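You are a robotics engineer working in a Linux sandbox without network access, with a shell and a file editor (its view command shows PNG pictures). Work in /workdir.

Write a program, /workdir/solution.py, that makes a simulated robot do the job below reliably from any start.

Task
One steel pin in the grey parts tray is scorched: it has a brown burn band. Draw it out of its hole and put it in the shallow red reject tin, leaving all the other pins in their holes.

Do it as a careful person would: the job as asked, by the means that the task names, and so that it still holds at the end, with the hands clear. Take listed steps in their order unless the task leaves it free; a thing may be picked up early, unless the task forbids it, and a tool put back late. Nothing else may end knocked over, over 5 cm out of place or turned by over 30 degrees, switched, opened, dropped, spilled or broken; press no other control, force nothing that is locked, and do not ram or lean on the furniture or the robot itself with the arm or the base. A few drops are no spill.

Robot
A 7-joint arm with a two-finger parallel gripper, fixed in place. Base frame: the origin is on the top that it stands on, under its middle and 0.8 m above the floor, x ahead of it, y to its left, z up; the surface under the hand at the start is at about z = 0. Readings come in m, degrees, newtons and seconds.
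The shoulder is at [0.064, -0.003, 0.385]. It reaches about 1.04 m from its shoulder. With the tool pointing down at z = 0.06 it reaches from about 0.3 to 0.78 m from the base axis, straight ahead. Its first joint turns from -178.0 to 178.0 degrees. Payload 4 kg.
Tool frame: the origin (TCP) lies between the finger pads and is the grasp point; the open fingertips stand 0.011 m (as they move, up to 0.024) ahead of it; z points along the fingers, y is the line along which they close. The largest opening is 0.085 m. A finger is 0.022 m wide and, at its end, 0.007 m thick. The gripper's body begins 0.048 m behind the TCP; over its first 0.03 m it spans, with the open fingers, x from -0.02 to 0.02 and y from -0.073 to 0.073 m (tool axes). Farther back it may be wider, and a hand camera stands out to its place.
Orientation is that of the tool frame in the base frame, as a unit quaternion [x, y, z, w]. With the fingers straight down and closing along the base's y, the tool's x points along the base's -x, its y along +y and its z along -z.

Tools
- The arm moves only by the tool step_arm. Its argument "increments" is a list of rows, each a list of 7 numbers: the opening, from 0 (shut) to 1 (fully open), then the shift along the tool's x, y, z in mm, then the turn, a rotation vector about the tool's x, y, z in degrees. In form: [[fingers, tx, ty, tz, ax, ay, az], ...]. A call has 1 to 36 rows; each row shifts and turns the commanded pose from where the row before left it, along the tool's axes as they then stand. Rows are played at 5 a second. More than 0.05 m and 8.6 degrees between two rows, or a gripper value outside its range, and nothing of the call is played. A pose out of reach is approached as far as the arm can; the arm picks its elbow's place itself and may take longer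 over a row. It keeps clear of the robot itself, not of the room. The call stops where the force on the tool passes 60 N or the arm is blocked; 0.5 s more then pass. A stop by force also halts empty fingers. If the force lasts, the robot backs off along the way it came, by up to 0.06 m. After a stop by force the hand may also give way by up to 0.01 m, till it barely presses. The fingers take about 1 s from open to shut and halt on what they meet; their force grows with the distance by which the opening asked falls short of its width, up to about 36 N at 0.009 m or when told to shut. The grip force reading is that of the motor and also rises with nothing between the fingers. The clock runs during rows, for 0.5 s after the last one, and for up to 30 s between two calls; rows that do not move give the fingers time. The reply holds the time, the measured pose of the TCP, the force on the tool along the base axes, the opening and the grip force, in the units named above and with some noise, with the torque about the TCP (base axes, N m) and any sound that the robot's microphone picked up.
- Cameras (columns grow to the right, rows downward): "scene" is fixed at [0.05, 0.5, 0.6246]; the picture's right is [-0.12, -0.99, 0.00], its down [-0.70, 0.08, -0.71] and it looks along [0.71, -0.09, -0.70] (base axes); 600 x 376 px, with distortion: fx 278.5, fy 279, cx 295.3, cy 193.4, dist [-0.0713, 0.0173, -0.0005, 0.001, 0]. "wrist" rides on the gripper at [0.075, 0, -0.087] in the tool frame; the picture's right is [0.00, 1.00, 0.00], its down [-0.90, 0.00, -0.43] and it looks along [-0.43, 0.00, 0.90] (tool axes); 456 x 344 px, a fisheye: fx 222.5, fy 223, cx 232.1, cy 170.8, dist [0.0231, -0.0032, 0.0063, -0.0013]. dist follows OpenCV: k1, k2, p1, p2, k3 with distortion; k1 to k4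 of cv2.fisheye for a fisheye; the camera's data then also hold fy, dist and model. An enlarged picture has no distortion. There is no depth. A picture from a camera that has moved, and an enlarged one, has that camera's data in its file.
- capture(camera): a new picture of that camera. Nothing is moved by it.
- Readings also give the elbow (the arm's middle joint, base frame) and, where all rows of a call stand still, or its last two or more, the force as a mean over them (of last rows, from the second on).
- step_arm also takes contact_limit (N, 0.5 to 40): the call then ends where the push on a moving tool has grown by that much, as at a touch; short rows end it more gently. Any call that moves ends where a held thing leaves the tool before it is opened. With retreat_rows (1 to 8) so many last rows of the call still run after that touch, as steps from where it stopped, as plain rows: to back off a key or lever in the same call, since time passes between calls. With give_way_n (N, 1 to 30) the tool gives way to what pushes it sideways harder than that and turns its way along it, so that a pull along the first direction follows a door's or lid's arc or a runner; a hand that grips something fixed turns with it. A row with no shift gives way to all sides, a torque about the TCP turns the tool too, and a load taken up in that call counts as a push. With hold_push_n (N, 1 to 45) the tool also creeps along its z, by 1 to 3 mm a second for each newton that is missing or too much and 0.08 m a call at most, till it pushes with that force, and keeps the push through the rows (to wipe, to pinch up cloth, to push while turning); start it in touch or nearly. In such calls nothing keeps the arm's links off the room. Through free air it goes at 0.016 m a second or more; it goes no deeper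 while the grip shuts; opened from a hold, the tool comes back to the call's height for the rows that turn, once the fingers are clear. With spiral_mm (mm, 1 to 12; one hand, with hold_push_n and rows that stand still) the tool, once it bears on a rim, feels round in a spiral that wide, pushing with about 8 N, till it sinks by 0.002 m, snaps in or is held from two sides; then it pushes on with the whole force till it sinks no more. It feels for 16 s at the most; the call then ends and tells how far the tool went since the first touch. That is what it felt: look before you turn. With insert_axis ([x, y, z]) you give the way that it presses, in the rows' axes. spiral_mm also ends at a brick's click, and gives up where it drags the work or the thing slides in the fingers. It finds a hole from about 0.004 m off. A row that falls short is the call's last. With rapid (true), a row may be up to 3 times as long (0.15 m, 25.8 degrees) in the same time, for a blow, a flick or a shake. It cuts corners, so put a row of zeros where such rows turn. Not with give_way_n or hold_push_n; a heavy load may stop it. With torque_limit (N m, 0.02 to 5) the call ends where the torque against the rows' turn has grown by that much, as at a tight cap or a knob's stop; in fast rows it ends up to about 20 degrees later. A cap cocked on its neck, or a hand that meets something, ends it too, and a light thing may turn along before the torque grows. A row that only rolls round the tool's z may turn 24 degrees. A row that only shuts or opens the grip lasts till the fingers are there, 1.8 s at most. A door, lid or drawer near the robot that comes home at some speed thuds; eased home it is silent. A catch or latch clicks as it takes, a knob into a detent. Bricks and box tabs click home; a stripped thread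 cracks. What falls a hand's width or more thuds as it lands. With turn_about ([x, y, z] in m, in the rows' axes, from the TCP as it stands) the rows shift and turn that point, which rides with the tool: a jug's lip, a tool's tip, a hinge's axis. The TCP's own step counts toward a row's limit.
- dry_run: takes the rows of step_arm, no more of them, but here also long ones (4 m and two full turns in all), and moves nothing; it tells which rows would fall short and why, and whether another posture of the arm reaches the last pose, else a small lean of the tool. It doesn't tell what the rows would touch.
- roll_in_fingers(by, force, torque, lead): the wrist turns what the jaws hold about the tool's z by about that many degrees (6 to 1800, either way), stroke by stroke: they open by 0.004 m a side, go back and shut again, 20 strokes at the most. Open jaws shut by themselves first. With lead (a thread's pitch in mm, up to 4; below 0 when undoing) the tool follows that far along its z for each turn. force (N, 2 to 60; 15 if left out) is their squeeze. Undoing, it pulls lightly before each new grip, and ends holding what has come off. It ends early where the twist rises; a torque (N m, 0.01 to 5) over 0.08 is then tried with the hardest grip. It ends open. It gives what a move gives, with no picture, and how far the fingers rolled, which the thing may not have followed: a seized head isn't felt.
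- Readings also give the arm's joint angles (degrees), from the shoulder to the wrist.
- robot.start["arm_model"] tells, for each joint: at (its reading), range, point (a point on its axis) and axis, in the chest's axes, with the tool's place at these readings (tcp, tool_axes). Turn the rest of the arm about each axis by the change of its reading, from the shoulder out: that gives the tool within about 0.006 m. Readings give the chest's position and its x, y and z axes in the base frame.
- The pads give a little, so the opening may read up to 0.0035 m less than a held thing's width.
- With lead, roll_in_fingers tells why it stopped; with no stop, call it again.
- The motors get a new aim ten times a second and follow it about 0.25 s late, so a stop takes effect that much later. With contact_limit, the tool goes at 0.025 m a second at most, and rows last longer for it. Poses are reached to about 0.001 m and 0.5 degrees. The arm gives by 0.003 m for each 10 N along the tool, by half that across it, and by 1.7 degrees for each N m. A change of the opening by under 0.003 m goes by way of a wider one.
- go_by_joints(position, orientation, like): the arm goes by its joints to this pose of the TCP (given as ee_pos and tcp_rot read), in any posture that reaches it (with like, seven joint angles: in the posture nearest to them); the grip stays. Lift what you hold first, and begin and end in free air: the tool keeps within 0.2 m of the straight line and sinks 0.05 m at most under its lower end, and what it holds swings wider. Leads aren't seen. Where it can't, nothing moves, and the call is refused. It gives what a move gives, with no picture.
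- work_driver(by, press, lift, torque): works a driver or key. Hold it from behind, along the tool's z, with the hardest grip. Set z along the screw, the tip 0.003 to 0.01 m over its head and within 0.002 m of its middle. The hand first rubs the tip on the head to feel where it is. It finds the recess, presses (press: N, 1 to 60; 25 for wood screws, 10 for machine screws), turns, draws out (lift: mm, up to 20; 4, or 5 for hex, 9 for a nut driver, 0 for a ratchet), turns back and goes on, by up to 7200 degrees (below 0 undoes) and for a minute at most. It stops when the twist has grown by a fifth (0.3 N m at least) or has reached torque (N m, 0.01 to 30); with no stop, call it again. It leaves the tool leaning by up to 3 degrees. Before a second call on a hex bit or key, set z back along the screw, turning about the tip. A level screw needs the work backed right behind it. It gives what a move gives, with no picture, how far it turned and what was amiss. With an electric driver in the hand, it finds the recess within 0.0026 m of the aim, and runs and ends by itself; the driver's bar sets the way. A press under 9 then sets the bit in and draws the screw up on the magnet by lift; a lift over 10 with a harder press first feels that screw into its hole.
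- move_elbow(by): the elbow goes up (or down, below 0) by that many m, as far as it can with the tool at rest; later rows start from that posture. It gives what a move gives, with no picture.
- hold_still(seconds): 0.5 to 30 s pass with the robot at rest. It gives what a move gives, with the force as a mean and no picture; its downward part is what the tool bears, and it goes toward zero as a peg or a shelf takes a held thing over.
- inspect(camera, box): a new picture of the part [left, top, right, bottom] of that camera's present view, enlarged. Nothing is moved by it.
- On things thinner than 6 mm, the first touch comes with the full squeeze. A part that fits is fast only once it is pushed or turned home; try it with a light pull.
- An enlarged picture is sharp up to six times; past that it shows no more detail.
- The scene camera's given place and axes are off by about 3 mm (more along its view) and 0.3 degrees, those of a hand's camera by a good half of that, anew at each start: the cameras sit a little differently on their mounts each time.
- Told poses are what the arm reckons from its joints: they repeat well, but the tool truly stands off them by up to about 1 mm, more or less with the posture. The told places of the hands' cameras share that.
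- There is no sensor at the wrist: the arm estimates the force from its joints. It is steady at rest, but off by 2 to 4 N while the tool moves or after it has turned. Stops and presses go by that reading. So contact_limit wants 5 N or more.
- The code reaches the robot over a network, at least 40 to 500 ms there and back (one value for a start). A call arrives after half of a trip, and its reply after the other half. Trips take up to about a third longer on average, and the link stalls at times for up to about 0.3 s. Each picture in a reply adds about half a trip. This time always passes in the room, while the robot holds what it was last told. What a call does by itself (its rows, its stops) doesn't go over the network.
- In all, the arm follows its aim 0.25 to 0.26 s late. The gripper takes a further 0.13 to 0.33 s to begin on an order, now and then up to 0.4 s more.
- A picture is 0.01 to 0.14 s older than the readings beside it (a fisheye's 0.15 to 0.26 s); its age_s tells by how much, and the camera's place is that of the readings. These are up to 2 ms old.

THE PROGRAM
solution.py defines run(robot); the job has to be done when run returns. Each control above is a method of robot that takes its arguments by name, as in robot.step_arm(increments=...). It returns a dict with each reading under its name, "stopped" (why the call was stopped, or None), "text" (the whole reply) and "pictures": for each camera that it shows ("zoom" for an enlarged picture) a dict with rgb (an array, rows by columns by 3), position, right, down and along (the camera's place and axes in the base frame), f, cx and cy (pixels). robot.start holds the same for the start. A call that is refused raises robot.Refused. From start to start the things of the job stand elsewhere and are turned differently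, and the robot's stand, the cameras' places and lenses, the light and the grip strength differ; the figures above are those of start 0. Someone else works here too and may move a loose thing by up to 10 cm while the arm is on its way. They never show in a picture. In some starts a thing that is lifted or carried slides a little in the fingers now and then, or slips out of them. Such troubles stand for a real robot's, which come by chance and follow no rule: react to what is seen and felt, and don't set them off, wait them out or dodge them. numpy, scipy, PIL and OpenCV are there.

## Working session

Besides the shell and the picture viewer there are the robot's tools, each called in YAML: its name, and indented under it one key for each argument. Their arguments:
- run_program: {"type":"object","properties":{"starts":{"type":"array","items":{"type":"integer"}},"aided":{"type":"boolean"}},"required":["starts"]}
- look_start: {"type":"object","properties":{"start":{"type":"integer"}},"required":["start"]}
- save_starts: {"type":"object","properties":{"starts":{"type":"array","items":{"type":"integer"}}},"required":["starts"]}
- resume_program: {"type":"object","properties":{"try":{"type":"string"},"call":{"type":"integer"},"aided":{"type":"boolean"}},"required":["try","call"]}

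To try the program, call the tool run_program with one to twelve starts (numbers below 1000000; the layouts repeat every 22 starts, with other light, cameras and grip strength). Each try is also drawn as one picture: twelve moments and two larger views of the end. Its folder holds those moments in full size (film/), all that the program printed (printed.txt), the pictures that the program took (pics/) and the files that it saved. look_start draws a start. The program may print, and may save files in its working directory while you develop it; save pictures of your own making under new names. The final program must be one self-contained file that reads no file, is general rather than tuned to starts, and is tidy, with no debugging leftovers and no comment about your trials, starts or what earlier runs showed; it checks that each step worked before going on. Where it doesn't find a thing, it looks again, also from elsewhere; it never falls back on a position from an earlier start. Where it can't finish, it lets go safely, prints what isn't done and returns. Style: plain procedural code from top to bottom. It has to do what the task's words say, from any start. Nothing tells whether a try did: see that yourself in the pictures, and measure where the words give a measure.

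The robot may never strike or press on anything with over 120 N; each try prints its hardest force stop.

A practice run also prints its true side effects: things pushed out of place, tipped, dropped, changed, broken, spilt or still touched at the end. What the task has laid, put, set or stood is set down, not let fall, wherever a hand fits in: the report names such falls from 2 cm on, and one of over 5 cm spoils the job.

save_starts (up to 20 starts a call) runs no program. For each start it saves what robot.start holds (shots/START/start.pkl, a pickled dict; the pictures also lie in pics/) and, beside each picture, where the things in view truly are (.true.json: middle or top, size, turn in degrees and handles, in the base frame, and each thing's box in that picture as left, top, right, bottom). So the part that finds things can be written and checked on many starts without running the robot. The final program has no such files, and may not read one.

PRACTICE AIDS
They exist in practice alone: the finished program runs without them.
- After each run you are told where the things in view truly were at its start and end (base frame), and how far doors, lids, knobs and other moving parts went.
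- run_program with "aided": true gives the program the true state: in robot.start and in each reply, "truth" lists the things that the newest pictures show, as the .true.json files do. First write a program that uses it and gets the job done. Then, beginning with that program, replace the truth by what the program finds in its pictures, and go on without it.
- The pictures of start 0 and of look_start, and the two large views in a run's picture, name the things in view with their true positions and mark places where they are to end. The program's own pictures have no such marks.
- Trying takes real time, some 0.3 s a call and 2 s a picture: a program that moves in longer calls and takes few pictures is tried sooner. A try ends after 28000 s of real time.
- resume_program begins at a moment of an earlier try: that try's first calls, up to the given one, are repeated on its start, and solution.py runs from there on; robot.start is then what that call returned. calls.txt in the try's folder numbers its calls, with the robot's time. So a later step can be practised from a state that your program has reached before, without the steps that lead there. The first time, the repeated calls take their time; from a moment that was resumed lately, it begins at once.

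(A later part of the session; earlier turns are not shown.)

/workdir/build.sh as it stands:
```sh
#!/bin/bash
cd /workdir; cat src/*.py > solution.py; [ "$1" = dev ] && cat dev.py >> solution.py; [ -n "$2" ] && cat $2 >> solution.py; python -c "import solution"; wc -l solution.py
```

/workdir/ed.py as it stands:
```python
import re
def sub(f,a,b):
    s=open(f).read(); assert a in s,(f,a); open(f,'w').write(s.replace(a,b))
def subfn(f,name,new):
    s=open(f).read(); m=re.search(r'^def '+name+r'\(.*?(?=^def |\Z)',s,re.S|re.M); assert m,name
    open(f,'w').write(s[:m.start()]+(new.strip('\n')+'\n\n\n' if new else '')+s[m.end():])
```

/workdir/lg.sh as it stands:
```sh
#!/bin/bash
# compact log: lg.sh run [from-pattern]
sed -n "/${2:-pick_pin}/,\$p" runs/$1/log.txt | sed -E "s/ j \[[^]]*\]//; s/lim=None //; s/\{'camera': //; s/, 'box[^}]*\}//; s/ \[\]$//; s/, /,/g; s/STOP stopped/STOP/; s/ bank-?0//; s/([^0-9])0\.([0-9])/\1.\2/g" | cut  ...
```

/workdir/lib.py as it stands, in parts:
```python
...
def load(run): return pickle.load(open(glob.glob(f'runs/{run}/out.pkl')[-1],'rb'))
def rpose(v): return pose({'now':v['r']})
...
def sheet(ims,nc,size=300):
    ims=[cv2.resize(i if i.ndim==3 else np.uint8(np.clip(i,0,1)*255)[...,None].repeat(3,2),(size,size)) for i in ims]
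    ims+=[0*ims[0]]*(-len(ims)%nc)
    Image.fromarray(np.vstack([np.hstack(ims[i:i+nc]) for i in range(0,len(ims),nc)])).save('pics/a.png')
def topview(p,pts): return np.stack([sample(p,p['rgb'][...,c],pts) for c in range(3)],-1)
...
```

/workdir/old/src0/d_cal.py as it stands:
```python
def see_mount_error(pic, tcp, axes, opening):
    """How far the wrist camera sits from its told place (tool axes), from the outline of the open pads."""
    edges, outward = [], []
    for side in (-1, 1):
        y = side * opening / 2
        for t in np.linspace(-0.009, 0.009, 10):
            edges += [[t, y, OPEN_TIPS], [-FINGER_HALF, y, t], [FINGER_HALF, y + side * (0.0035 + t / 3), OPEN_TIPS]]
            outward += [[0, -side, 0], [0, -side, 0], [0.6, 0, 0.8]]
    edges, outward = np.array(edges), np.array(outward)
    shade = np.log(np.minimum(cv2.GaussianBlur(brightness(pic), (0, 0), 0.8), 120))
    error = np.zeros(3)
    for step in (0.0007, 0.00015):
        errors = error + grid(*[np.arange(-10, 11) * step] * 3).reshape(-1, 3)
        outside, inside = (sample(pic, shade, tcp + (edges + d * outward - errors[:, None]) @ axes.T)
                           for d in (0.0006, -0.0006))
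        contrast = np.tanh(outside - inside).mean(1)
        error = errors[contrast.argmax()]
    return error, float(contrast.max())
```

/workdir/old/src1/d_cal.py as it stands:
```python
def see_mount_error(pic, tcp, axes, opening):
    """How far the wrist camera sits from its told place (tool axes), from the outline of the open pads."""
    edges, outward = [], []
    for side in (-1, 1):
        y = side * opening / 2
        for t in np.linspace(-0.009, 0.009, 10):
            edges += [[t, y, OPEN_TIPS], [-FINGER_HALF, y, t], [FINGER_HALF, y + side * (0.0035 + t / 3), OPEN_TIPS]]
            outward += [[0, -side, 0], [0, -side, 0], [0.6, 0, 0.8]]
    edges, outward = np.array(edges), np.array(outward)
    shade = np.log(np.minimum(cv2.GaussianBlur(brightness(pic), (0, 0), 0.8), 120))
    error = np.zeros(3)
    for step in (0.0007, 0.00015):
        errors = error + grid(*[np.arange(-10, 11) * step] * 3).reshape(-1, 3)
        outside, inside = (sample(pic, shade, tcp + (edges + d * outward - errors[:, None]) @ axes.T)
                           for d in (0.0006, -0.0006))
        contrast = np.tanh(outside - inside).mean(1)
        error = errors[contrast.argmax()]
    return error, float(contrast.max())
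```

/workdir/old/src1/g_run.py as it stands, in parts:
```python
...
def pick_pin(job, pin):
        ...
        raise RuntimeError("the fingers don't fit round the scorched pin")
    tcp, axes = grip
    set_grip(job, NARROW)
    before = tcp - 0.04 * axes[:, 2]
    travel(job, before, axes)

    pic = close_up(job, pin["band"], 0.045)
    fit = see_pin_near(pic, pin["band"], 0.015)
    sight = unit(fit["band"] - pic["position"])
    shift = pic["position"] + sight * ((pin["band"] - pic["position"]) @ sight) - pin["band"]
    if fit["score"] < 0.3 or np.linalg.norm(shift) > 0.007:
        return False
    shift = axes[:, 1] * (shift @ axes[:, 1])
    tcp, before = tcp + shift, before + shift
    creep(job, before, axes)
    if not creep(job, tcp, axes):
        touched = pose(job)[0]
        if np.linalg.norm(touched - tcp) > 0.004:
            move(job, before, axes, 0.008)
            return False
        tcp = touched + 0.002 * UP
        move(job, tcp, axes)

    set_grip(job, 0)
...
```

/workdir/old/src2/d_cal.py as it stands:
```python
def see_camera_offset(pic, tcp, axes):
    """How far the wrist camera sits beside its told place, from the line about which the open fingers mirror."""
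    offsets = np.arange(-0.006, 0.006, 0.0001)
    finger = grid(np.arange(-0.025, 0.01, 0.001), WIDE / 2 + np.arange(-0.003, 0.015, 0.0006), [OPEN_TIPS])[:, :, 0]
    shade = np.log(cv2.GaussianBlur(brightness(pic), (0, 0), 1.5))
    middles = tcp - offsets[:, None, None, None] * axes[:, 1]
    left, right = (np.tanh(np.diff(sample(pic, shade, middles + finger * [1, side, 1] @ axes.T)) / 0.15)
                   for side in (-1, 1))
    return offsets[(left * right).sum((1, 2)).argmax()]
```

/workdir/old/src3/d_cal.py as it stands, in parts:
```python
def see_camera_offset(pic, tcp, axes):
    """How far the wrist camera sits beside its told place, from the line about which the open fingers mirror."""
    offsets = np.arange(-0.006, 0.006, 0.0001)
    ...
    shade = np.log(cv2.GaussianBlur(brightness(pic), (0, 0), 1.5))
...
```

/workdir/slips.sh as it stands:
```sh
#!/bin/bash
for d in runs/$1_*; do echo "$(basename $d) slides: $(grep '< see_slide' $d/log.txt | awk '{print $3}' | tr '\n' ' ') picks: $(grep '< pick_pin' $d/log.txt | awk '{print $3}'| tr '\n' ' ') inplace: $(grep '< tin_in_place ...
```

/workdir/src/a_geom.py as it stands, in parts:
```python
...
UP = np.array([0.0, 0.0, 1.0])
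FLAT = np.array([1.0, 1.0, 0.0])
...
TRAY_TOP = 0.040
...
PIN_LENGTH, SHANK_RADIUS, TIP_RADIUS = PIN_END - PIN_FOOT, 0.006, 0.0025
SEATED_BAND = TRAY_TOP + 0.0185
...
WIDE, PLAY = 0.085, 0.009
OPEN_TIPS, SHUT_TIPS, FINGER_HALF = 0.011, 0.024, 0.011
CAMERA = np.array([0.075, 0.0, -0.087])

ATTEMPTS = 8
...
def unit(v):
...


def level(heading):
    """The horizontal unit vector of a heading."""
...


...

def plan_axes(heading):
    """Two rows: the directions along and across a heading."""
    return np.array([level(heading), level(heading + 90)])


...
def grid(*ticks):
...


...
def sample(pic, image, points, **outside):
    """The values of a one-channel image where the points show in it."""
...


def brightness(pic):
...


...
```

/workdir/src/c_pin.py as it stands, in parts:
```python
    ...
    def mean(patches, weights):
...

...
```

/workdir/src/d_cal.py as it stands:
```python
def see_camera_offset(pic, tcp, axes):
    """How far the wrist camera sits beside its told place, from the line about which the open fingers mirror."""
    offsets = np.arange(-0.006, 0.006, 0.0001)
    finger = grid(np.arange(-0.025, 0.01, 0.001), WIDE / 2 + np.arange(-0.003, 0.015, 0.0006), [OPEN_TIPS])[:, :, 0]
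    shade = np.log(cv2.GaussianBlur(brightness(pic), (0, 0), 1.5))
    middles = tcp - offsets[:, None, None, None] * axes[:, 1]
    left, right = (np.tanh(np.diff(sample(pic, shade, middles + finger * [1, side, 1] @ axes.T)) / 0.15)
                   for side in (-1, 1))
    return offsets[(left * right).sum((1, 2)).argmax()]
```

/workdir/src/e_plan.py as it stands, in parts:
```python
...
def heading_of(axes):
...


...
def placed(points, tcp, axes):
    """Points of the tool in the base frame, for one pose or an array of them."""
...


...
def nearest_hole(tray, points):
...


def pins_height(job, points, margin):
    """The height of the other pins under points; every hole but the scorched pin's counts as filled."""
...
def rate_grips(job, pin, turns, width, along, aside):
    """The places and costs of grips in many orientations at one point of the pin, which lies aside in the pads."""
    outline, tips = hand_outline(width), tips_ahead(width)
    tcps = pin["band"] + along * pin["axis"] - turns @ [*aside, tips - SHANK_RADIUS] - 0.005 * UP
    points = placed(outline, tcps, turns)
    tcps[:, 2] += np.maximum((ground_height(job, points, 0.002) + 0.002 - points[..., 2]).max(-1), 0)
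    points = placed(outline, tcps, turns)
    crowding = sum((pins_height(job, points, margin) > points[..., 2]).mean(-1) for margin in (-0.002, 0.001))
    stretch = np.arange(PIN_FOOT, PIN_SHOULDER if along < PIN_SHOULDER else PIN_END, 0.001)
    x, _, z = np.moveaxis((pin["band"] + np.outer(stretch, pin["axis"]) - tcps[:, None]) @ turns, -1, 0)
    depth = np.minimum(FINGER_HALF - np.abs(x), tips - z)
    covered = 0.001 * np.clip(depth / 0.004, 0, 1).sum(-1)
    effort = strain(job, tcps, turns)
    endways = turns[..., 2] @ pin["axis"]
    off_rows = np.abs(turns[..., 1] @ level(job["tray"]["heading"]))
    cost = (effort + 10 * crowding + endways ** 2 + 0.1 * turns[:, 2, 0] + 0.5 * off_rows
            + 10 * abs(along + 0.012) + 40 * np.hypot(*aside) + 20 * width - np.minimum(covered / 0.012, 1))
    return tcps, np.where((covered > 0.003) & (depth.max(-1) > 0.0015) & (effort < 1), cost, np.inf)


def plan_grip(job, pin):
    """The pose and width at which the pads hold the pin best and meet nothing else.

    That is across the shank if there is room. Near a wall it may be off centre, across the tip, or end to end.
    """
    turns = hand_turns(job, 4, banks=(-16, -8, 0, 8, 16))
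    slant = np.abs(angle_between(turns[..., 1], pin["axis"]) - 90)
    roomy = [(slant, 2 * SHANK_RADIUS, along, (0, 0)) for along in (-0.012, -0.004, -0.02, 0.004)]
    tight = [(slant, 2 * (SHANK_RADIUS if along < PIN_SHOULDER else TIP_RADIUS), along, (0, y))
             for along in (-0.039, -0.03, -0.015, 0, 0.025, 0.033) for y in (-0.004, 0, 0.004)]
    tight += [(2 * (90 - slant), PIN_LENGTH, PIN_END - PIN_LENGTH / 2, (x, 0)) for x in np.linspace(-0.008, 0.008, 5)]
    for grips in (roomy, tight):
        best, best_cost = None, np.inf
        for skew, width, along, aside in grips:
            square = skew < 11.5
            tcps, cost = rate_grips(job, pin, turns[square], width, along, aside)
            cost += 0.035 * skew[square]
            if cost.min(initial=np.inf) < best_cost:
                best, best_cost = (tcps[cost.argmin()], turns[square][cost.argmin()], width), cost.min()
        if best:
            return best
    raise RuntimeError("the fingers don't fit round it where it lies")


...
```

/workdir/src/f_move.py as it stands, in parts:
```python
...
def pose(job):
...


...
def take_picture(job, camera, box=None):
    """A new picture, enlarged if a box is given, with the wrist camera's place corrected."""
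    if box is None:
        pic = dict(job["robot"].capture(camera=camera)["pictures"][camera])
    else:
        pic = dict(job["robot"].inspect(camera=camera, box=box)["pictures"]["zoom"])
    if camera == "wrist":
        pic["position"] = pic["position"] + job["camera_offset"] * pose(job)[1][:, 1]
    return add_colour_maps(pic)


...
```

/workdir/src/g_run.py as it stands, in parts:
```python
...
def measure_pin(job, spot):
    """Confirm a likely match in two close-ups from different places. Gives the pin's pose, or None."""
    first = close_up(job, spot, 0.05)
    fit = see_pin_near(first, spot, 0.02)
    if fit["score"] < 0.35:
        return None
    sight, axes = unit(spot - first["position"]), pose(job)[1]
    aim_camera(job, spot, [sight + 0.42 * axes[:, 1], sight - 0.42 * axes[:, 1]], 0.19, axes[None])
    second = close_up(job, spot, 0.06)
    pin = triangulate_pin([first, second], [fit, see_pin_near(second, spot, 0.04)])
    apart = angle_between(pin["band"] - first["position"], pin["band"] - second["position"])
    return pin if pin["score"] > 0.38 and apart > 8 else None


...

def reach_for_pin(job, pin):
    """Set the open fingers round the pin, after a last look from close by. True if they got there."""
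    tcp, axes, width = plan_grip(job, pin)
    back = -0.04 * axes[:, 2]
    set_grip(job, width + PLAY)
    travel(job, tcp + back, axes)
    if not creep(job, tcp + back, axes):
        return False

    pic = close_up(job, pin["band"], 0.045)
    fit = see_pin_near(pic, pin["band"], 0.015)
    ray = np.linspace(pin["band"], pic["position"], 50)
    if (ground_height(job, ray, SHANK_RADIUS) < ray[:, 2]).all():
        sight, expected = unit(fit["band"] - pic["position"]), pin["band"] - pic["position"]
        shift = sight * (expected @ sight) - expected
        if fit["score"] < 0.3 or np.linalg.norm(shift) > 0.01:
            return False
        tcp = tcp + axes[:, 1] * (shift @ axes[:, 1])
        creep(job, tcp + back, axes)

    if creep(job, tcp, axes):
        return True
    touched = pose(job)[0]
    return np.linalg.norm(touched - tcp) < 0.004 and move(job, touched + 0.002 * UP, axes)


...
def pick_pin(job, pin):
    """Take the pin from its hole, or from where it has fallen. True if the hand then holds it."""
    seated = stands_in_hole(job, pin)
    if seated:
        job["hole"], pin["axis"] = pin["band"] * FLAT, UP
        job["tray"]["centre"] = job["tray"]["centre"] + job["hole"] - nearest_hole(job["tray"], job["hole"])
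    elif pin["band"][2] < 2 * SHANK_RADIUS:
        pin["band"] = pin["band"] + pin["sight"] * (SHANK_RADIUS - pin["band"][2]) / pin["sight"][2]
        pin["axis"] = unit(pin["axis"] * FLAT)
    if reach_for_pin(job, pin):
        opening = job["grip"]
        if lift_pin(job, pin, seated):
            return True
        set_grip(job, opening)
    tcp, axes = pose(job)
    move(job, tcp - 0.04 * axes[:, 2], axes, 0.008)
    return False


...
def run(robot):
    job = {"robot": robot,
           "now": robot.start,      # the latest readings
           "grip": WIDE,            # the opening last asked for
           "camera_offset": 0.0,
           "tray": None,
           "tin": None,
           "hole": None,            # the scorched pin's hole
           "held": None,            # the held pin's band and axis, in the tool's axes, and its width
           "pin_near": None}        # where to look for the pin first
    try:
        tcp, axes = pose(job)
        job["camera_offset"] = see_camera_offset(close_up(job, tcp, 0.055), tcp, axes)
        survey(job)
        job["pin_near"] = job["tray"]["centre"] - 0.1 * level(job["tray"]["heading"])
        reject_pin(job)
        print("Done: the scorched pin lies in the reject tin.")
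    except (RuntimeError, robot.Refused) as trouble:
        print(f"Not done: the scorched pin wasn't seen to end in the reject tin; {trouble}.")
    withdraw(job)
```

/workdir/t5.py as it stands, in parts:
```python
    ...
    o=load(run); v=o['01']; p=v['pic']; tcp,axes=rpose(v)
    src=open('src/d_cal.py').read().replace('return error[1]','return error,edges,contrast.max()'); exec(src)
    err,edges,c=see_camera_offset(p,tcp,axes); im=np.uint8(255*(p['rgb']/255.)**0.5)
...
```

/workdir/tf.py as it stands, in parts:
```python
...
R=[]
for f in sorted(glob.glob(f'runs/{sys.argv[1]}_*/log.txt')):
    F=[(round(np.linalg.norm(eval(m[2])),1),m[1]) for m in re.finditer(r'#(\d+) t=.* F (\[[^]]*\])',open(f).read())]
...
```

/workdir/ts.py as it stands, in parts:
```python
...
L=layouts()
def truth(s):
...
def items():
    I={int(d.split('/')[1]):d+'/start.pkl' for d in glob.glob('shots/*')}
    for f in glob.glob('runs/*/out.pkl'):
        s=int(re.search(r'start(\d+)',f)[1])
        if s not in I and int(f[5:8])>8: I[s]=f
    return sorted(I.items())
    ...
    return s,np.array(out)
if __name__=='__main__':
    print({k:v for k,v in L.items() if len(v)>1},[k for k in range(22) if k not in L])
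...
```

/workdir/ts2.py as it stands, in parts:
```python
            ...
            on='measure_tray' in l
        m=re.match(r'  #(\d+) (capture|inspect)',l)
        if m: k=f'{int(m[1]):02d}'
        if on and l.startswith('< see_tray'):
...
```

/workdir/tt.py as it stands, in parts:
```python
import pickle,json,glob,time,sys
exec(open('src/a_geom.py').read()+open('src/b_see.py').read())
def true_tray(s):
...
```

```bash
cd /workdir && ./lg.sh 029_start1030 . | sed -n '2p;/find_pin ()/,/plan_release/p' | head -34; cat > t.py <<'E'
from lib import *
D=load('029_start1030'); ks=[k for k in D if k.isdigit()]; print(ks)
sheet([D[k]['pic']['rgb'] for k in ks[4:8]],4,330)
E
python t.py
```

```text
< see_camera_offset -.0004
> find_pin ()
  #8 t=19.4 rows=1 [.3615,.5112,.1294] R(h-70 lean-35) F [1.7,-3.2,-1.5] op .0851 .0  
  #9 t=23.6 rows=18 [.4311,.5503,.1992] R(h0 lean35) F [.0,.1,-.4] op .0851 .1  
  #10 capture 'wrist'}
< see_pins {band=[.5179,.6162,.0475] axis=[-.0102,.0207,.9997] score=.6494 spot=[.505,.613,.055]}[.15,.13]
  #11 inspect 'wrist'
< see_pins {band=[.5246,.6203,.0413] axis=[.1765,.0685,.9819] score=.7999 spot=[.506,.614,.055]}[.07,.03]
  #12 t=27.6 rows=5 [.4744,.6408,.1605] R(h0 lean35) F [-1.1,-1.1,.7] op .0851 .1  
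  #13 t=28.4 rows=1 [.475,.6395,.1514] R(h-0 lean35) F [-1.0,-1.5,.0] op .0851 .1  
  #14 inspect 'wrist'
< see_pins {band=[.5208,.6137,.0458] axis=[.1756,-.0625,.9825] score=.7301 spot=[.507,.616,.055]}[.08,.06]
< triangulate_pin {band=[.5099,.6152,.0563] axis=[-.0223,.0037,.9997] score=.7263 sight=[.7434,.0911,-.6626]}
< find_pin {band=[.5099,.6152,.0563] axis=[-.0223,.0037,.9997] score=.7263 sight=[.7434,.0911,-.6626]}
< lies_in_tin False
> pick_pin (,{band=[.5099,.6152,.0563] axis=[-.0223,.0037,.9997] score=.7263 sight=[.7434,.0911,-.6626]})
< stands_in_hole True
< plan_grip ([.4996,.6152,.068],R(h-0 lean35),.0120)
  #15 t=33.7 rows=3 [.475,.6394,.151] R(h0 lean35) F [-.9,-2.4,-.6] op .0216 .1  
  #16 t=34.8 rows=3 [.4761,.6151,.1378] R(h0 lean35) F [.3,.8,-.6] op .0216 .0  
  #17 t=37.4 rows=10 lim=8 [.477,.6153,.1009] R(h-0 lean35) F [-2.4,-.7,1.6] op .0216 .1  
  #18 inspect 'wrist'
< see_pins {band=[.5215,.6145,.0493] axis=[.2075,-.0192,.978] score=.7554 spot=[.5099,.6152,.0563]}[.13]
  #19 t=38.7 rows=1 lim=8 [.4767,.6147,.1004] R(h0 lean36) F [1.0,-.6,-1.4] op .0216 .1  
  #20 t=41.3 rows=10 lim=8 [.5002,.6144,.0675] R(h-0 lean35) F [-.6,-.7,1.7] op .0216 .0  
  #21 t=43.0 rows=3 [.5002,.6144,.0678] R(h-0 lean35) F [-.4,-.8,2.2] op .012 29.8  
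  #22 t=45.4 rows=9 lim=15 [.4993,.6144,.1028] R(h-0 lean35) F [1.4,.5,-2.6] op .012 29.7  
  #23 t=46.2 rows=1 [.4994,.6145,.1063] R(h-0 lean35) F [.4,.7,-2.7] op .012 29.9  
  #24 t=48.3 rows=8 [.389,.6143,.1039] R(h-0 lean35) F [2.3,1.1,-1.1] op .012 29.7  
< pick_pin True
> lay_pin ()
< plan_release ([.3311,.5972,.0339],R(h-40 lean-35))
> find_pin ()
  #36 t=66.9 rows=1 [.3645,.5034,.131] R(h-70 lean-35) F [-.6,1.6,-2.4] op .0851 .1  
['01', '04', '07', '10', '11', '14', '18', '27', '35', '38', '39', '41']
```

View /workdir/pics/a.png

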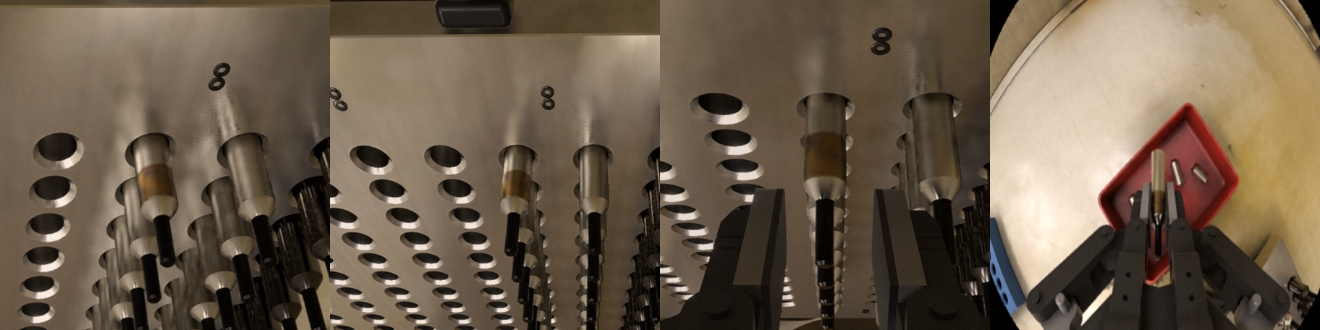

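```bash
cd /workdir && cat > t8.py <<'E'
from ts import *
def nums(l): return np.array([float(x) for x in re.findall(r'-?\d+\.\d+(?:e-?\d+)?',l)])
def cases():
    seen=set()
    for f in sorted(glob.glob('runs/0[1-9]*/log.txt'))[::-1]:
        s=int(re.search(r'start(\d+)',f)[1])
        if s in seen: continue
        Ls=open(f).read().split('\n'); i=[j for j,l in enumerate(Ls) if l.startswith('> pick_pin')]
        if not i: continue
        i=i[0]; k=None; fits=[]
        for j,l in enumerate(Ls):
            m=re.match(r'  #(\d+) (capture|inspect)',l)
            if m: k=f'{int(m[1]):02d}'
            if l.startswith('< see_tray') and j<i: tray=nums(l); tk=k
            if l.startswith('< see_pins'):
                fits.append((k,nums(l)[:3],nums(l)[3:6]))
                if j>i: break
        seen.add(s); D=pickle.load(open(f.replace('log.txt','out.pkl'),'rb'))
        c,h=truth(s); pin=np.array({(.5,.61):[.5007,.614],(.45,.61):[.4507,.614],(.61,-.55):[.614,-.5507]}[list(L[s%22])[0]]+[SEATED_BAND])
        yield dict(s=s,D=D,h=h,pin=pin,tri=nums(Ls[i])[:3],fits=fits[-3:],tray=dict(centre=tray[1:4],heading=tray[4]),tk=tk)
if __name__=='__main__':
    R=[]
    for c in cases():
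        d=level(c['h']); row=[c['s'],(c['tri']-c['pin'])@d*1e3,(c['tri']-c['pin'])[2]*1e3]
        for k,b,a in c['fits']:
            o=c['D'][k]['pic']['position']; q=o+(b-o)*(SEATED_BAND-o[2])/(b-o)[2]; row.append((q-c['pin'])@d*1e3)
        row.append((nearest_hole(c['tray'],c['pin'])-c['pin'])@d*1e3); R.append(row)
    R=np.array(R); print(len(R)); np.set_printoptions(precision=1,suppress=True,linewidth=150)
    print('tri_x tri_z view1 view2 close tray'); print(R[:,1:].mean(0)); print(R[:,1:].std(0)); print(R[:,1:].min(0)); print(R[:,1:].max(0))
    print(R[np.argsort(R[:,1])[[0,1,2,-5,-4,-3,-2,-1]]])
    C=np.cov(R[:,[1,3,4,5,6]].T); w=np.linalg.solve(C,np.ones(5)); w/=w.sum(); print(w.round(2).tolist(),np.sqrt(w@C@w))
    for a in (0,.25,.5,.75): e=a*R[:,1]+(1-a)*R[:,5]; print(a,e.mean().round(1),e.std().round(2),e.min().round(1),e.max().round(1))
E
python t8.py
```

```text
91
tri_x tri_z view1 view2 close tray
[ 1.2 -0.1 -0.9 -1.1 -1.1 -2. ]
[2.2 1.5 2.2 2.3 2.5 2.2]
[-5.1 -4.4 -6.8 -7.2 -8.  -8.9]
[9.2 3.2 5.1 5.4 5.7 3.1]
[[1006.    -5.1    0.3   -6.5   -7.2   -7.1   -8.9]
 [ 400.    -3.8    1.4   -3.2   -4.8   -1.    -3.4]
 [  15.    -3.4   -0.6   -5.8   -6.3   -7.    -5. ]
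 [  16.     4.8   -2.5    0.8    0.2   -0.7   -3.5]
 [1007.     4.8    0.5    3.7    2.7    3.2    3.1]
 [ 506.     4.9   -0.6    2.8    3.7    0.4    1.1]
 [   5.     5.1   -1.7    1.7    1.2   -1.4   -0.3]
 [1030.     9.2   -2.2    5.1    5.4    3.2    1.6]]
[0.55, 0.0, -0.22, 0.31, 0.36] 1.9229069422583616
0 -1.1 2.51 -8.0 5.7
0.25 -0.6 2.16 -6.6 5.0
0.5 0.0 1.97 -6.1 6.2
0.75 0.6 2.01 -5.6 7.7
```

```bash
cd /workdir && cat > t9.py <<'E'
from t8 import *
ims=[]; R=[]; S=[]
for c in cases():
    v=c['D']['01']; p=v['pic']
    if 'dist' in p: continue
    tcp,axes=rpose(v); off=see_camera_offset(p,tcp,axes)
    corner=np.array([FINGER_HALF,0,OPEN_TIPS]); n=unit(np.cross([0,1,0],corner-CAMERA))
    t=np.arange(-0.008,0.008,0.0002); ys=WIDE/2+np.arange(-0.003,0.011,0.0002)
    pts=[tcp+(corner+t[:,None,None]*n+(side*ys-off)[:,None]*[0,1,0])@axes.T for side in(-1,1)]
    ims.append(np.hstack([topview(p,q) for q in pts]))
    shade=np.log(cv2.GaussianBlur(brightness(p),(0,0),1.0))
    k,b,a=c['fits'][-1]; o=c['D'][k]['pic']['position']; q=o+(b-o)*(SEATED_BAND-o[2])/(b-o)[2]; d=level(c['h'])
    S.append([sample(p,shade,q) for q in pts]); R.append((c['s'],(q-c['pin'])@d*1e3,(c['tri']-c['pin'])@d*1e3))
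print(n,len(R)); pickle.dump((np.array(R),np.array(S),t,ys),open('t9.pkl','wb'))
Image.fromarray(np.vstack([np.hstack(ims[i:i+8]) for i in range(0,32,8)])).save('pics/a.png')
E
python t9.py
```

```text
[ 0.8372705 -0.         0.5467889] 91
```

View /workdir/pics/a.png

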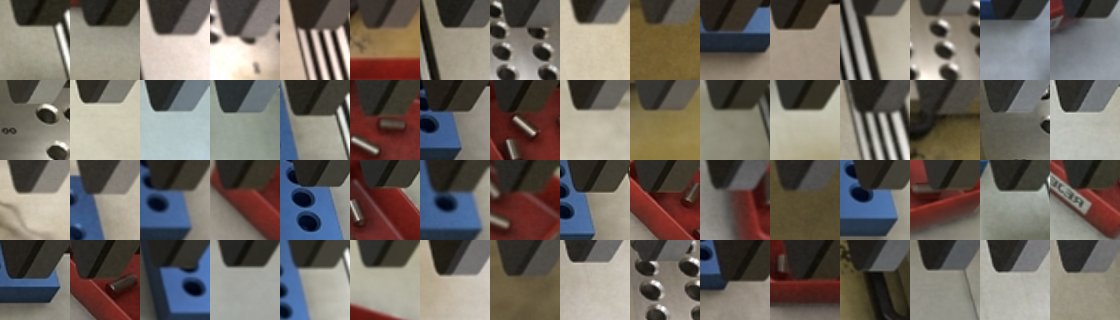

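```bash
cd /workdir && cat > t9.py <<'E'
from t8 import *
R=[]
for c in cases():
    v=c['D']['01']; p=v['pic']
    tcp,axes=rpose(v); off=see_camera_offset(p,tcp,axes)
    corner=np.array([FINGER_HALF,0,OPEN_TIPS]); n=unit(np.cross([0,1,0],corner-CAMERA))
    t=np.arange(-0.011,0.006,0.0001); ys=WIDE/2+np.arange(0.0015,0.006,0.0005); ys=np.r_[ys,-ys]
    pts=tcp+(corner+t[:,None,None]*n+(ys-off)[:,None]*[0,1,0])@axes.T
    col=np.log(cv2.GaussianBlur(p['rgb'].astype(np.float32),(0,0),1.5)+4)
    P=np.array([sample(p,ch,pts) for ch in cv2.split(col)])
    step=np.tanh(np.abs(np.gradient(P,axis=1)).max(0)/0.08).mean(-1); i=step.argmax()
    other=step[np.abs(t-t[i])>0.0015].max()
    k,b,a=c['fits'][-1]; o=c['D'][k]['pic']['position']; q=o+(b-o)*(SEATED_BAND-o[2])/(b-o)[2]; d=level(c['h'])
    R.append((c['s'],(q-c['pin'])@d*1e3,(c['tri']-c['pin'])@d*1e3,t[i]*1e3,step[i],other))
R=np.array(R); np.set_printoptions(precision=2,suppress=True)
print(R[:,3].mean(),R[:,3].std(),R[:,3].min(),R[:,3].max())
for k in(1,2):
    f=np.polyfit(R[:,3],R[:,k],1); e=R[:,k]-np.polyval(f,R[:,3]); print(f,e.std(),e.min(),e.max())
print(R[np.argsort(R[:,4]/R[:,5])[:6]]); print(np.percentile(R[:,4],[0,5,50]))
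E
python t9.py
```

```text
-2.1868131868132394 1.1286682603953628 -5.0000000000000355 0.9999999999999281
[-1.71 -4.9 ] 1.602733109041055 -3.671843604910258 4.031670875558603
[-0.29  0.55] 2.2231021926330228 -5.697243353921251 7.9582779340256256
[[1052.     -1.57    0.43   -2.7     0.55    0.47]
 [   9.     -0.      0.51   -3.2     0.8     0.67]
 [ 306.      2.11    0.72   -3.3     0.49    0.4 ]
 [1026.      2.8     1.6    -5.      0.51    0.42]
 [1042.     -3.99    3.61   -0.7     0.66    0.52]
 [  18.     -1.21    0.48   -1.8     0.6     0.47]]
[0.35 0.4  0.59]
```

```bash
cd /workdir && python - <<'E'
from ed import *
subfn('src/d_cal.py','see_camera_offset','''
def see_camera_offset(pic, tcp, axes):
    """How far the wrist camera sits off its told place, in the tool's axes, from a picture of the open fingers."""
    colours = np.log(cv2.GaussianBlur(pic["rgb"].astype(np.float32), (0, 0), 1.5) + 4)
    ticks = np.arange(-0.006, 0.006, 0.0001)

    # Sideways: the line about which the fingers mirror.
    offsets = np.outer(ticks, [0, 1, 0])
    finger = grid(np.arange(-0.025, 0.01, 0.001), WIDE / 2 + np.arange(-0.003, 0.015, 0.0006), [OPEN_TIPS])[:, :, 0]
    sides = (tcp + (finger * [1, side, 1] - offsets[:, None, None]) @ axes.T for side in (-1, 1))
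    left, right = (np.tanh(np.diff(sample(pic, colours.mean(-1), points)) / 0.15) for points in sides)
    sideways = offsets[(left * right).sum((1, 2)).argmax()]

    # Up and down in the picture: the edge at which both fingertips end.
    offsets = sideways + np.outer(ticks, unit(np.cross([0, 1, 0], FINGER_EDGE - CAMERA)))
    thickness = WIDE / 2 + np.arange(0.0015, 0.006, 0.0005)
    points = tcp + (FINGER_EDGE + np.outer([thickness, -thickness], [0, 1, 0]) - offsets[:, None]) @ axes.T
    steps = np.gradient([sample(pic, channel, points) for channel in cv2.split(colours)], axis=1)
    return offsets[np.tanh(np.abs(steps).max(0) / 0.08).sum(-1).argmax()]
''')
sub('src/a_geom.py','''CAMERA = np.array([0.075, 0.0, -0.087])
''','''FINGER_EDGE = np.array([0.0084, 0.0, OPEN_TIPS])
CAMERA = np.array([0.075, 0.0, -0.087])
''')
sub('src/f_move.py','''job["camera_offset"] * pose(job)[1][:, 1]''','''pose(job)[1] @ job["camera_offset"]''')
sub('src/g_run.py','''"camera_offset": 0.0,''','''"camera_offset": np.zeros(3),''')
E
cat > t9.py <<'E'
from t8 import *
R=[]
for c in cases():
    D=c['D']; v=D['01']; off=see_camera_offset(v['pic'],*rpose(v)); d=level(c['h']); sd=level(c['h']+90); xz=off*[1,0,1]
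    def on_plane(o,b,z=SEATED_BAND): return o+(b-o)*(z-o[2])/(b-o)[2]
    k1,k2,k3=[f[0] for f in c['fits']]; sh=rpose(D[k1])[1]@xz; tri=c['tri']+sh
    o=(D[k1]['pic']['position']+D[k2]['pic']['position'])/2+sh
    sh3=rpose(D[k3])[1]@xz; close=on_plane(D[k3]['pic']['position']+sh3,c['fits'][2][1]+sh3)
    st=rpose(D[c['tk']])[1]@xz; tr=on_plane(D[c['tk']]['pic']['position']+st,c['tray']['centre']+TRAY_TOP*UP+st,TRAY_TOP)*FLAT
    tr=nearest_hole(dict(c['tray'],centre=tr),c['pin'])
    R.append((c['s'],*[(q-c['pin'])@d*1e3 for q in(tri,on_plane(o,tri),close,tr)],(tri-c['pin'])[2]*1e3,*off*1e3))
R=np.array(R); np.set_printoptions(precision=1,suppress=True,linewidth=150)
print('tri tri_h close tray z off'); print(R[:,1:].mean(0)); print(R[:,1:].std(0)); print(R[:,1:].min(0)); print(R[:,1:].max(0))
C=np.cov(R[:,1:5].T); w=np.linalg.solve(C,np.ones(4)); w/=w.sum(); print(w.round(2).tolist(),np.sqrt(w@C@w)); print(R[R[:,0]==1030])
e=.25*R[:,1]+.75*R[:,2]; print(e.mean(),e.std(),e.min(),e.max())
old={}
for f in sorted(glob.glob('runs/0[2]*/log.txt')): old[int(re.search(r'start(\d+)',f)[1])]=float(re.search(r'see_camera_offset (\S+)',open(f).read())[1])
print(max(abs(old[r[0]]*1e3-r[7]) for r in R if r[0] in old))
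E
python t9.py
```

```text
tri tri_h close tray z off
[ 1.2  1.  -1.3 -2.1 -0.1  0.  -0.   0. ]
[2.2 1.6 1.7 1.7 1.2 0.9 1.3 0.6]
[-4.4 -3.  -5.3 -6.6 -2.8 -2.6 -2.7 -1.8]
[9.1 6.3 2.8 1.4 2.9 2.4 2.7 1.6]
[-0.1, 0.61, 0.3, 0.19] 1.4719669676065537
[[1030.     9.1    6.3    2.5    1.2   -2.5    0.2   -0.3    0.2]]
1.06481413958315 1.6562162834686611 -3.166058907853669 7.0042980743064325
2.400000000000022
```

```bash
cd /workdir && cat > t10.py <<'E'
from t8 import *
O=[]
for f in sorted(glob.glob('runs/0[1-9]*/log.txt')):
    Ls=open(f).read().split('\n'); i=[j for j,l in enumerate(Ls) if 'lim=15' in l]
    if i:
        m=re.search(r'op (\S+) (\S+)',Ls[i[0]-1])
        if m: O.append((float(m[1]),float(m[2]),f[5:-8]))
O.sort(); print(np.unique([o[0] for o in O],return_counts=True),O[-5:])
new=see_camera_offset; exec(open('old/src3/d_cal.py').read()); E=[]
for c in cases():
    D=c['D']; v=D['01']; a=see_camera_offset(v['pic'],*rpose(v)); b=new(v['pic'],*rpose(v))[1]
    used=float(re.search(r'see_camera_offset (\S+)',open(sorted(glob.glob(f"runs/0[1-9]*_start{c['s']}/log.txt"))[-1]).read())[1])
    k,band,_=c['fits'][2]; y=rpose(D[k])[1][:,1]; o=D[k]['pic']['position']+used*y; q=o+(band-o)*(SEATED_BAND-o[2])/(band-o)[2]
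    e=(q-c['pin'])@y-used; E.append((c['s'],(e+a)*1e3,(e+b)*1e3))
E=np.array(E); print(E[:,1:].std(0),E[:,1:].min(0),E[:,1:].max(0)); print(E[abs(E[:,1]-E[:,2])>.35].round(1))
E
python t10.py
```

```text
(array([0.0115, 0.0116, 0.0117, 0.0118, 0.012 ]), array([49, 34, 12,  2,  1])) [(0.0117, 41.4, '011_start212'), (0.0117, 41.7, '026_start1069'), (0.0118, 23.6, '018_start31'), (0.0118, 41.3, '029_start1070'), (0.012, 29.8, '029_start1030')]Traceback (most recent call last):
  File "/workdir/t10.py", line 12, in <module>
    used=float(re.search(r'see_camera_offset (\S+)',open(sorted(glob.glob(f"runs/0[1-9]*_start{c['s']}/log.txt"))[-1]).read())[1])
               ~~~~~~~~~~~~~~~~~~~~~~~~~~~~~~~~~~~~~~~~~~~~~~~~~~~~~~~~~~~~~~~~~~~~~~~~~~~~~~~~~~~~~~~~~~~~~~~~~~~~~~~~~~~~~~~^^^
TypeError: 'NoneType' object is not subscriptable
```

```bash
cd /workdir && sed -i "s/    used=float(re.search(\(.*\))\[1\])/    used=re.search(\1)\n    if not used: continue\n    used=float(used[1])/" t10.py && python t10.py | tail -n +2
```

```text
[0.75773163 0.83450404] [-1.88163656 -1.88163656] [2.31599843 3.32267632]
[[1.072e+03 9.000e-01 3.300e+00]]
```

```bash
cd /workdir && cat > t11.py <<'E'
from t8 import *
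def variants(pic,tcp,axes):
    rgb=cv2.GaussianBlur(pic["rgb"].astype(np.float32), (0, 0), 1.5) + 4
    ticks = np.arange(-0.006, 0.006, 0.0001); offsets = np.outer(ticks, [0, 1, 0])
    finger = grid(np.arange(-0.025, 0.01, 0.001), WIDE / 2 + np.arange(-0.003, 0.015, 0.0006), [OPEN_TIPS])[:, :, 0]
    sides = [tcp + (finger * [1, side, 1] - offsets[:, None, None]) @ axes.T for side in (-1, 1)]
    out=[]
    for im,k in ((np.log(rgb.mean(-1)),.15),(np.log(rgb).mean(-1),.15),(np.log(rgb.max(-1)),.15),(np.log(rgb.max(-1)),.3)):
        l,r=(np.tanh(np.diff(sample(pic,im,p))/k) for p in sides); s=(l*r).sum((1,2)); i=s.argmax()
        out.append((ticks[i]*1e3,s[abs(ticks-ticks[i])>.001].max()/s[i]))
    return out
R=[];S=[]
for c in cases():
    v=c['D']['01']; R.append(variants(v['pic'],*rpose(v))); S.append(c['s'])
R=np.array(R); S=np.array(S); np.set_printoptions(precision=2,suppress=True)
print(np.percentile(R[...,1],[50,90,97,100],axis=0)); m=np.ptp(R[...,0],axis=1)>.35; print(S[m],R[m,:,0])
E
python t11.py
```

```text
[[0.3  0.3  0.28 0.22]
 [0.47 0.47 0.45 0.37]
 [0.72 0.69 0.57 0.64]
 [0.84 0.91 0.81 0.79]]
[1072  502] [[ 0.2  2.6  0.2  0.2]
 [-0.3 -0.3 -2.6 -2.6]]
```

```bash
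cd /workdir && python - <<'E'
from ed import *
sub('src/d_cal.py','''    colours = np.log(cv2.GaussianBlur(pic["rgb"].astype(np.float32), (0, 0), 1.5) + 4)
''','''    rgb = cv2.GaussianBlur(pic["rgb"].astype(np.float32), (0, 0), 1.5) + 4
''')
sub('src/d_cal.py','colours.mean(-1)','np.log(rgb.mean(-1))')
sub('src/d_cal.py','cv2.split(colours)','cv2.split(np.log(rgb))')
sub('src/a_geom.py','''def plan_axes(''','''def at_height(point, direction, height):
    """Where the line through a point meets a level plane."""
    return point + direction * (height - point[2]) / direction[2]


def plan_axes(''')
sub('src/g_run.py','''        job["hole"], pin["axis"] = pin["band"] * FLAT, UP
''','''        pin.update(band=at_height(pin["band"], pin["sight"], SEATED_BAND), axis=UP)
        job["hole"] = pin["band"] * FLAT
''')
sub('src/g_run.py','''        pin["band"] = pin["band"] + pin["sight"] * (SHANK_RADIUS - pin["band"][2]) / pin["sight"][2]
        pin["axis"] = unit(pin["axis"] * FLAT)
''','''        pin.update(band=at_height(pin["band"], pin["sight"], SHANK_RADIUS), axis=unit(pin["axis"] * FLAT))
''')
sub('src/g_run.py','''        sight, expected = unit(fit["band"] - pic["position"]), pin["band"] - pic["position"]
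        shift = sight * (expected @ sight) - expected
        if fit["score"] < 0.3 or np.linalg.norm(shift) > 0.01:
            return False
        tcp = tcp + axes[:, 1] * (shift @ axes[:, 1])
''','''        sight = unit(fit["band"] - pic["position"])
        shift = at_height(fit["band"], sight, pin["band"][2]) - pin["band"]
        if fit["score"] < 0.3 or np.linalg.norm(np.cross(shift, sight)) > 0.01:
            return False
        # Sideways this look is the best; fore and aft of a seated pin it is as good as those before.
        sideways = axes[:, 1] * (shift @ axes[:, 1])
        tcp = tcp + ((sideways + shift) / 2 if seated else sideways)
''')
sub('src/g_run.py','reach_for_pin(job, pin)','reach_for_pin(job, pin, seated)')
sub('src/e_plan.py','''    stretch = np.arange(''','''    between_pads = placed(grid([-FINGER_HALF, FINGER_HALF], [0], [tips]).reshape(-1, 3), tcps, turns)
    takes_two = (pins_height(job, between_pads, 0.0025) > between_pads[..., 2]).any(-1)
    stretch = np.arange(''')
sub('src/e_plan.py','''effort + 10 * crowding + endways''','''effort + 10 * crowding + takes_two + endways''')
sub('src/e_plan.py','''    roomy = [(slant, 2 * SHANK_RADIUS, along, (0, 0)) for along in (-0.012, -0.004, -0.02, 0.004)]
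''','''    roomy = [(slant, 2 * SHANK_RADIUS, along, (x, 0))
             for along in (-0.012, -0.004, -0.02, 0.004) for x in (-0.0015, 0, 0.0015)]
''')
E
./build.sh dev; cat > t12.py <<'E'
from t8 import *
R=[]; t0=time.time()
for c in list(cases())[:40]:
    l=[l for l in open(sorted(glob.glob(f"runs/0[1-9]*_start{c['s']}/log.txt"))[-1]) if l.startswith('< see_tin')][-1]; v=nums(l)
    pin=dict(band=c['tri']*FLAT+SEATED_BAND*UP,axis=UP); tray=dict(c['tray']); hole=pin['band']*FLAT; tray['centre']=tray['centre']+hole-nearest_hole(tray,hole)
    job=dict(tray=tray,tin=dict(centre=v[:3],heading=v[3]),hole=hole); tcp,ax,w=plan_grip(job,pin)
    corner=tcp+ax@[-FINGER_HALF,0,SHUT_TIPS]
    R.append((round((corner-hole)@level(c['h'])*1e3,1),round(tcp[2]*1e3,1),round(heading_of(ax)-tray['heading']),round(-np.degrees(np.arcsin(ax[2,0])))))
import collections; print(collections.Counter(map(lambda r:tuple(map(float,r)),R)),(time.time()-t0)/40)
E
python t12.py
```

```text
1001 solution.py
Counter({(11.2, 68.0, 0.0, 35.0): 40}) 3.6529981672763823
```

```bash
cd /workdir && python - <<'E'
from ed import *
sub('src/g_run.py','''        pin.update(band=at_height(pin["band"], pin["sight"], SEATED_BAND), axis=UP)
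''','''        height = np.clip(SEATED_BAND, pin["band"][2] - 0.004, pin["band"][2] + 0.004)
        pin.update(band=at_height(pin["band"], pin["sight"], height), axis=UP)
''')
E
./build.sh dev; cp -r src old/src4; cat > t13.py <<'E'
from t8 import *
for f in sorted(glob.glob(f'runs/{sys.argv[1]}_*/log.txt')):
    s=int(re.search(r'start(\d+)',f)[1]); Ls=open(f).read().split('\n'); c,h=truth(s)
    pin=np.array({(.5,.61):[.5007,.614],(.45,.61):[.4507,.614],(.61,-.55):[.614,-.5507]}[list(L[s%22])[0]]+[0])
    for j,l in enumerate(Ls):
        if 'lim=15' in l:
            p=nums(Ls[j-2][Ls[j-2].index('['):])[:3]; e=(p-pin)@plan_axes(h).T*1e3; print(s,f'reach {e[0]+22.8:.1f} side {e[1]:.1f}',end=' | ')
E
```

```text
1002 solution.py
```

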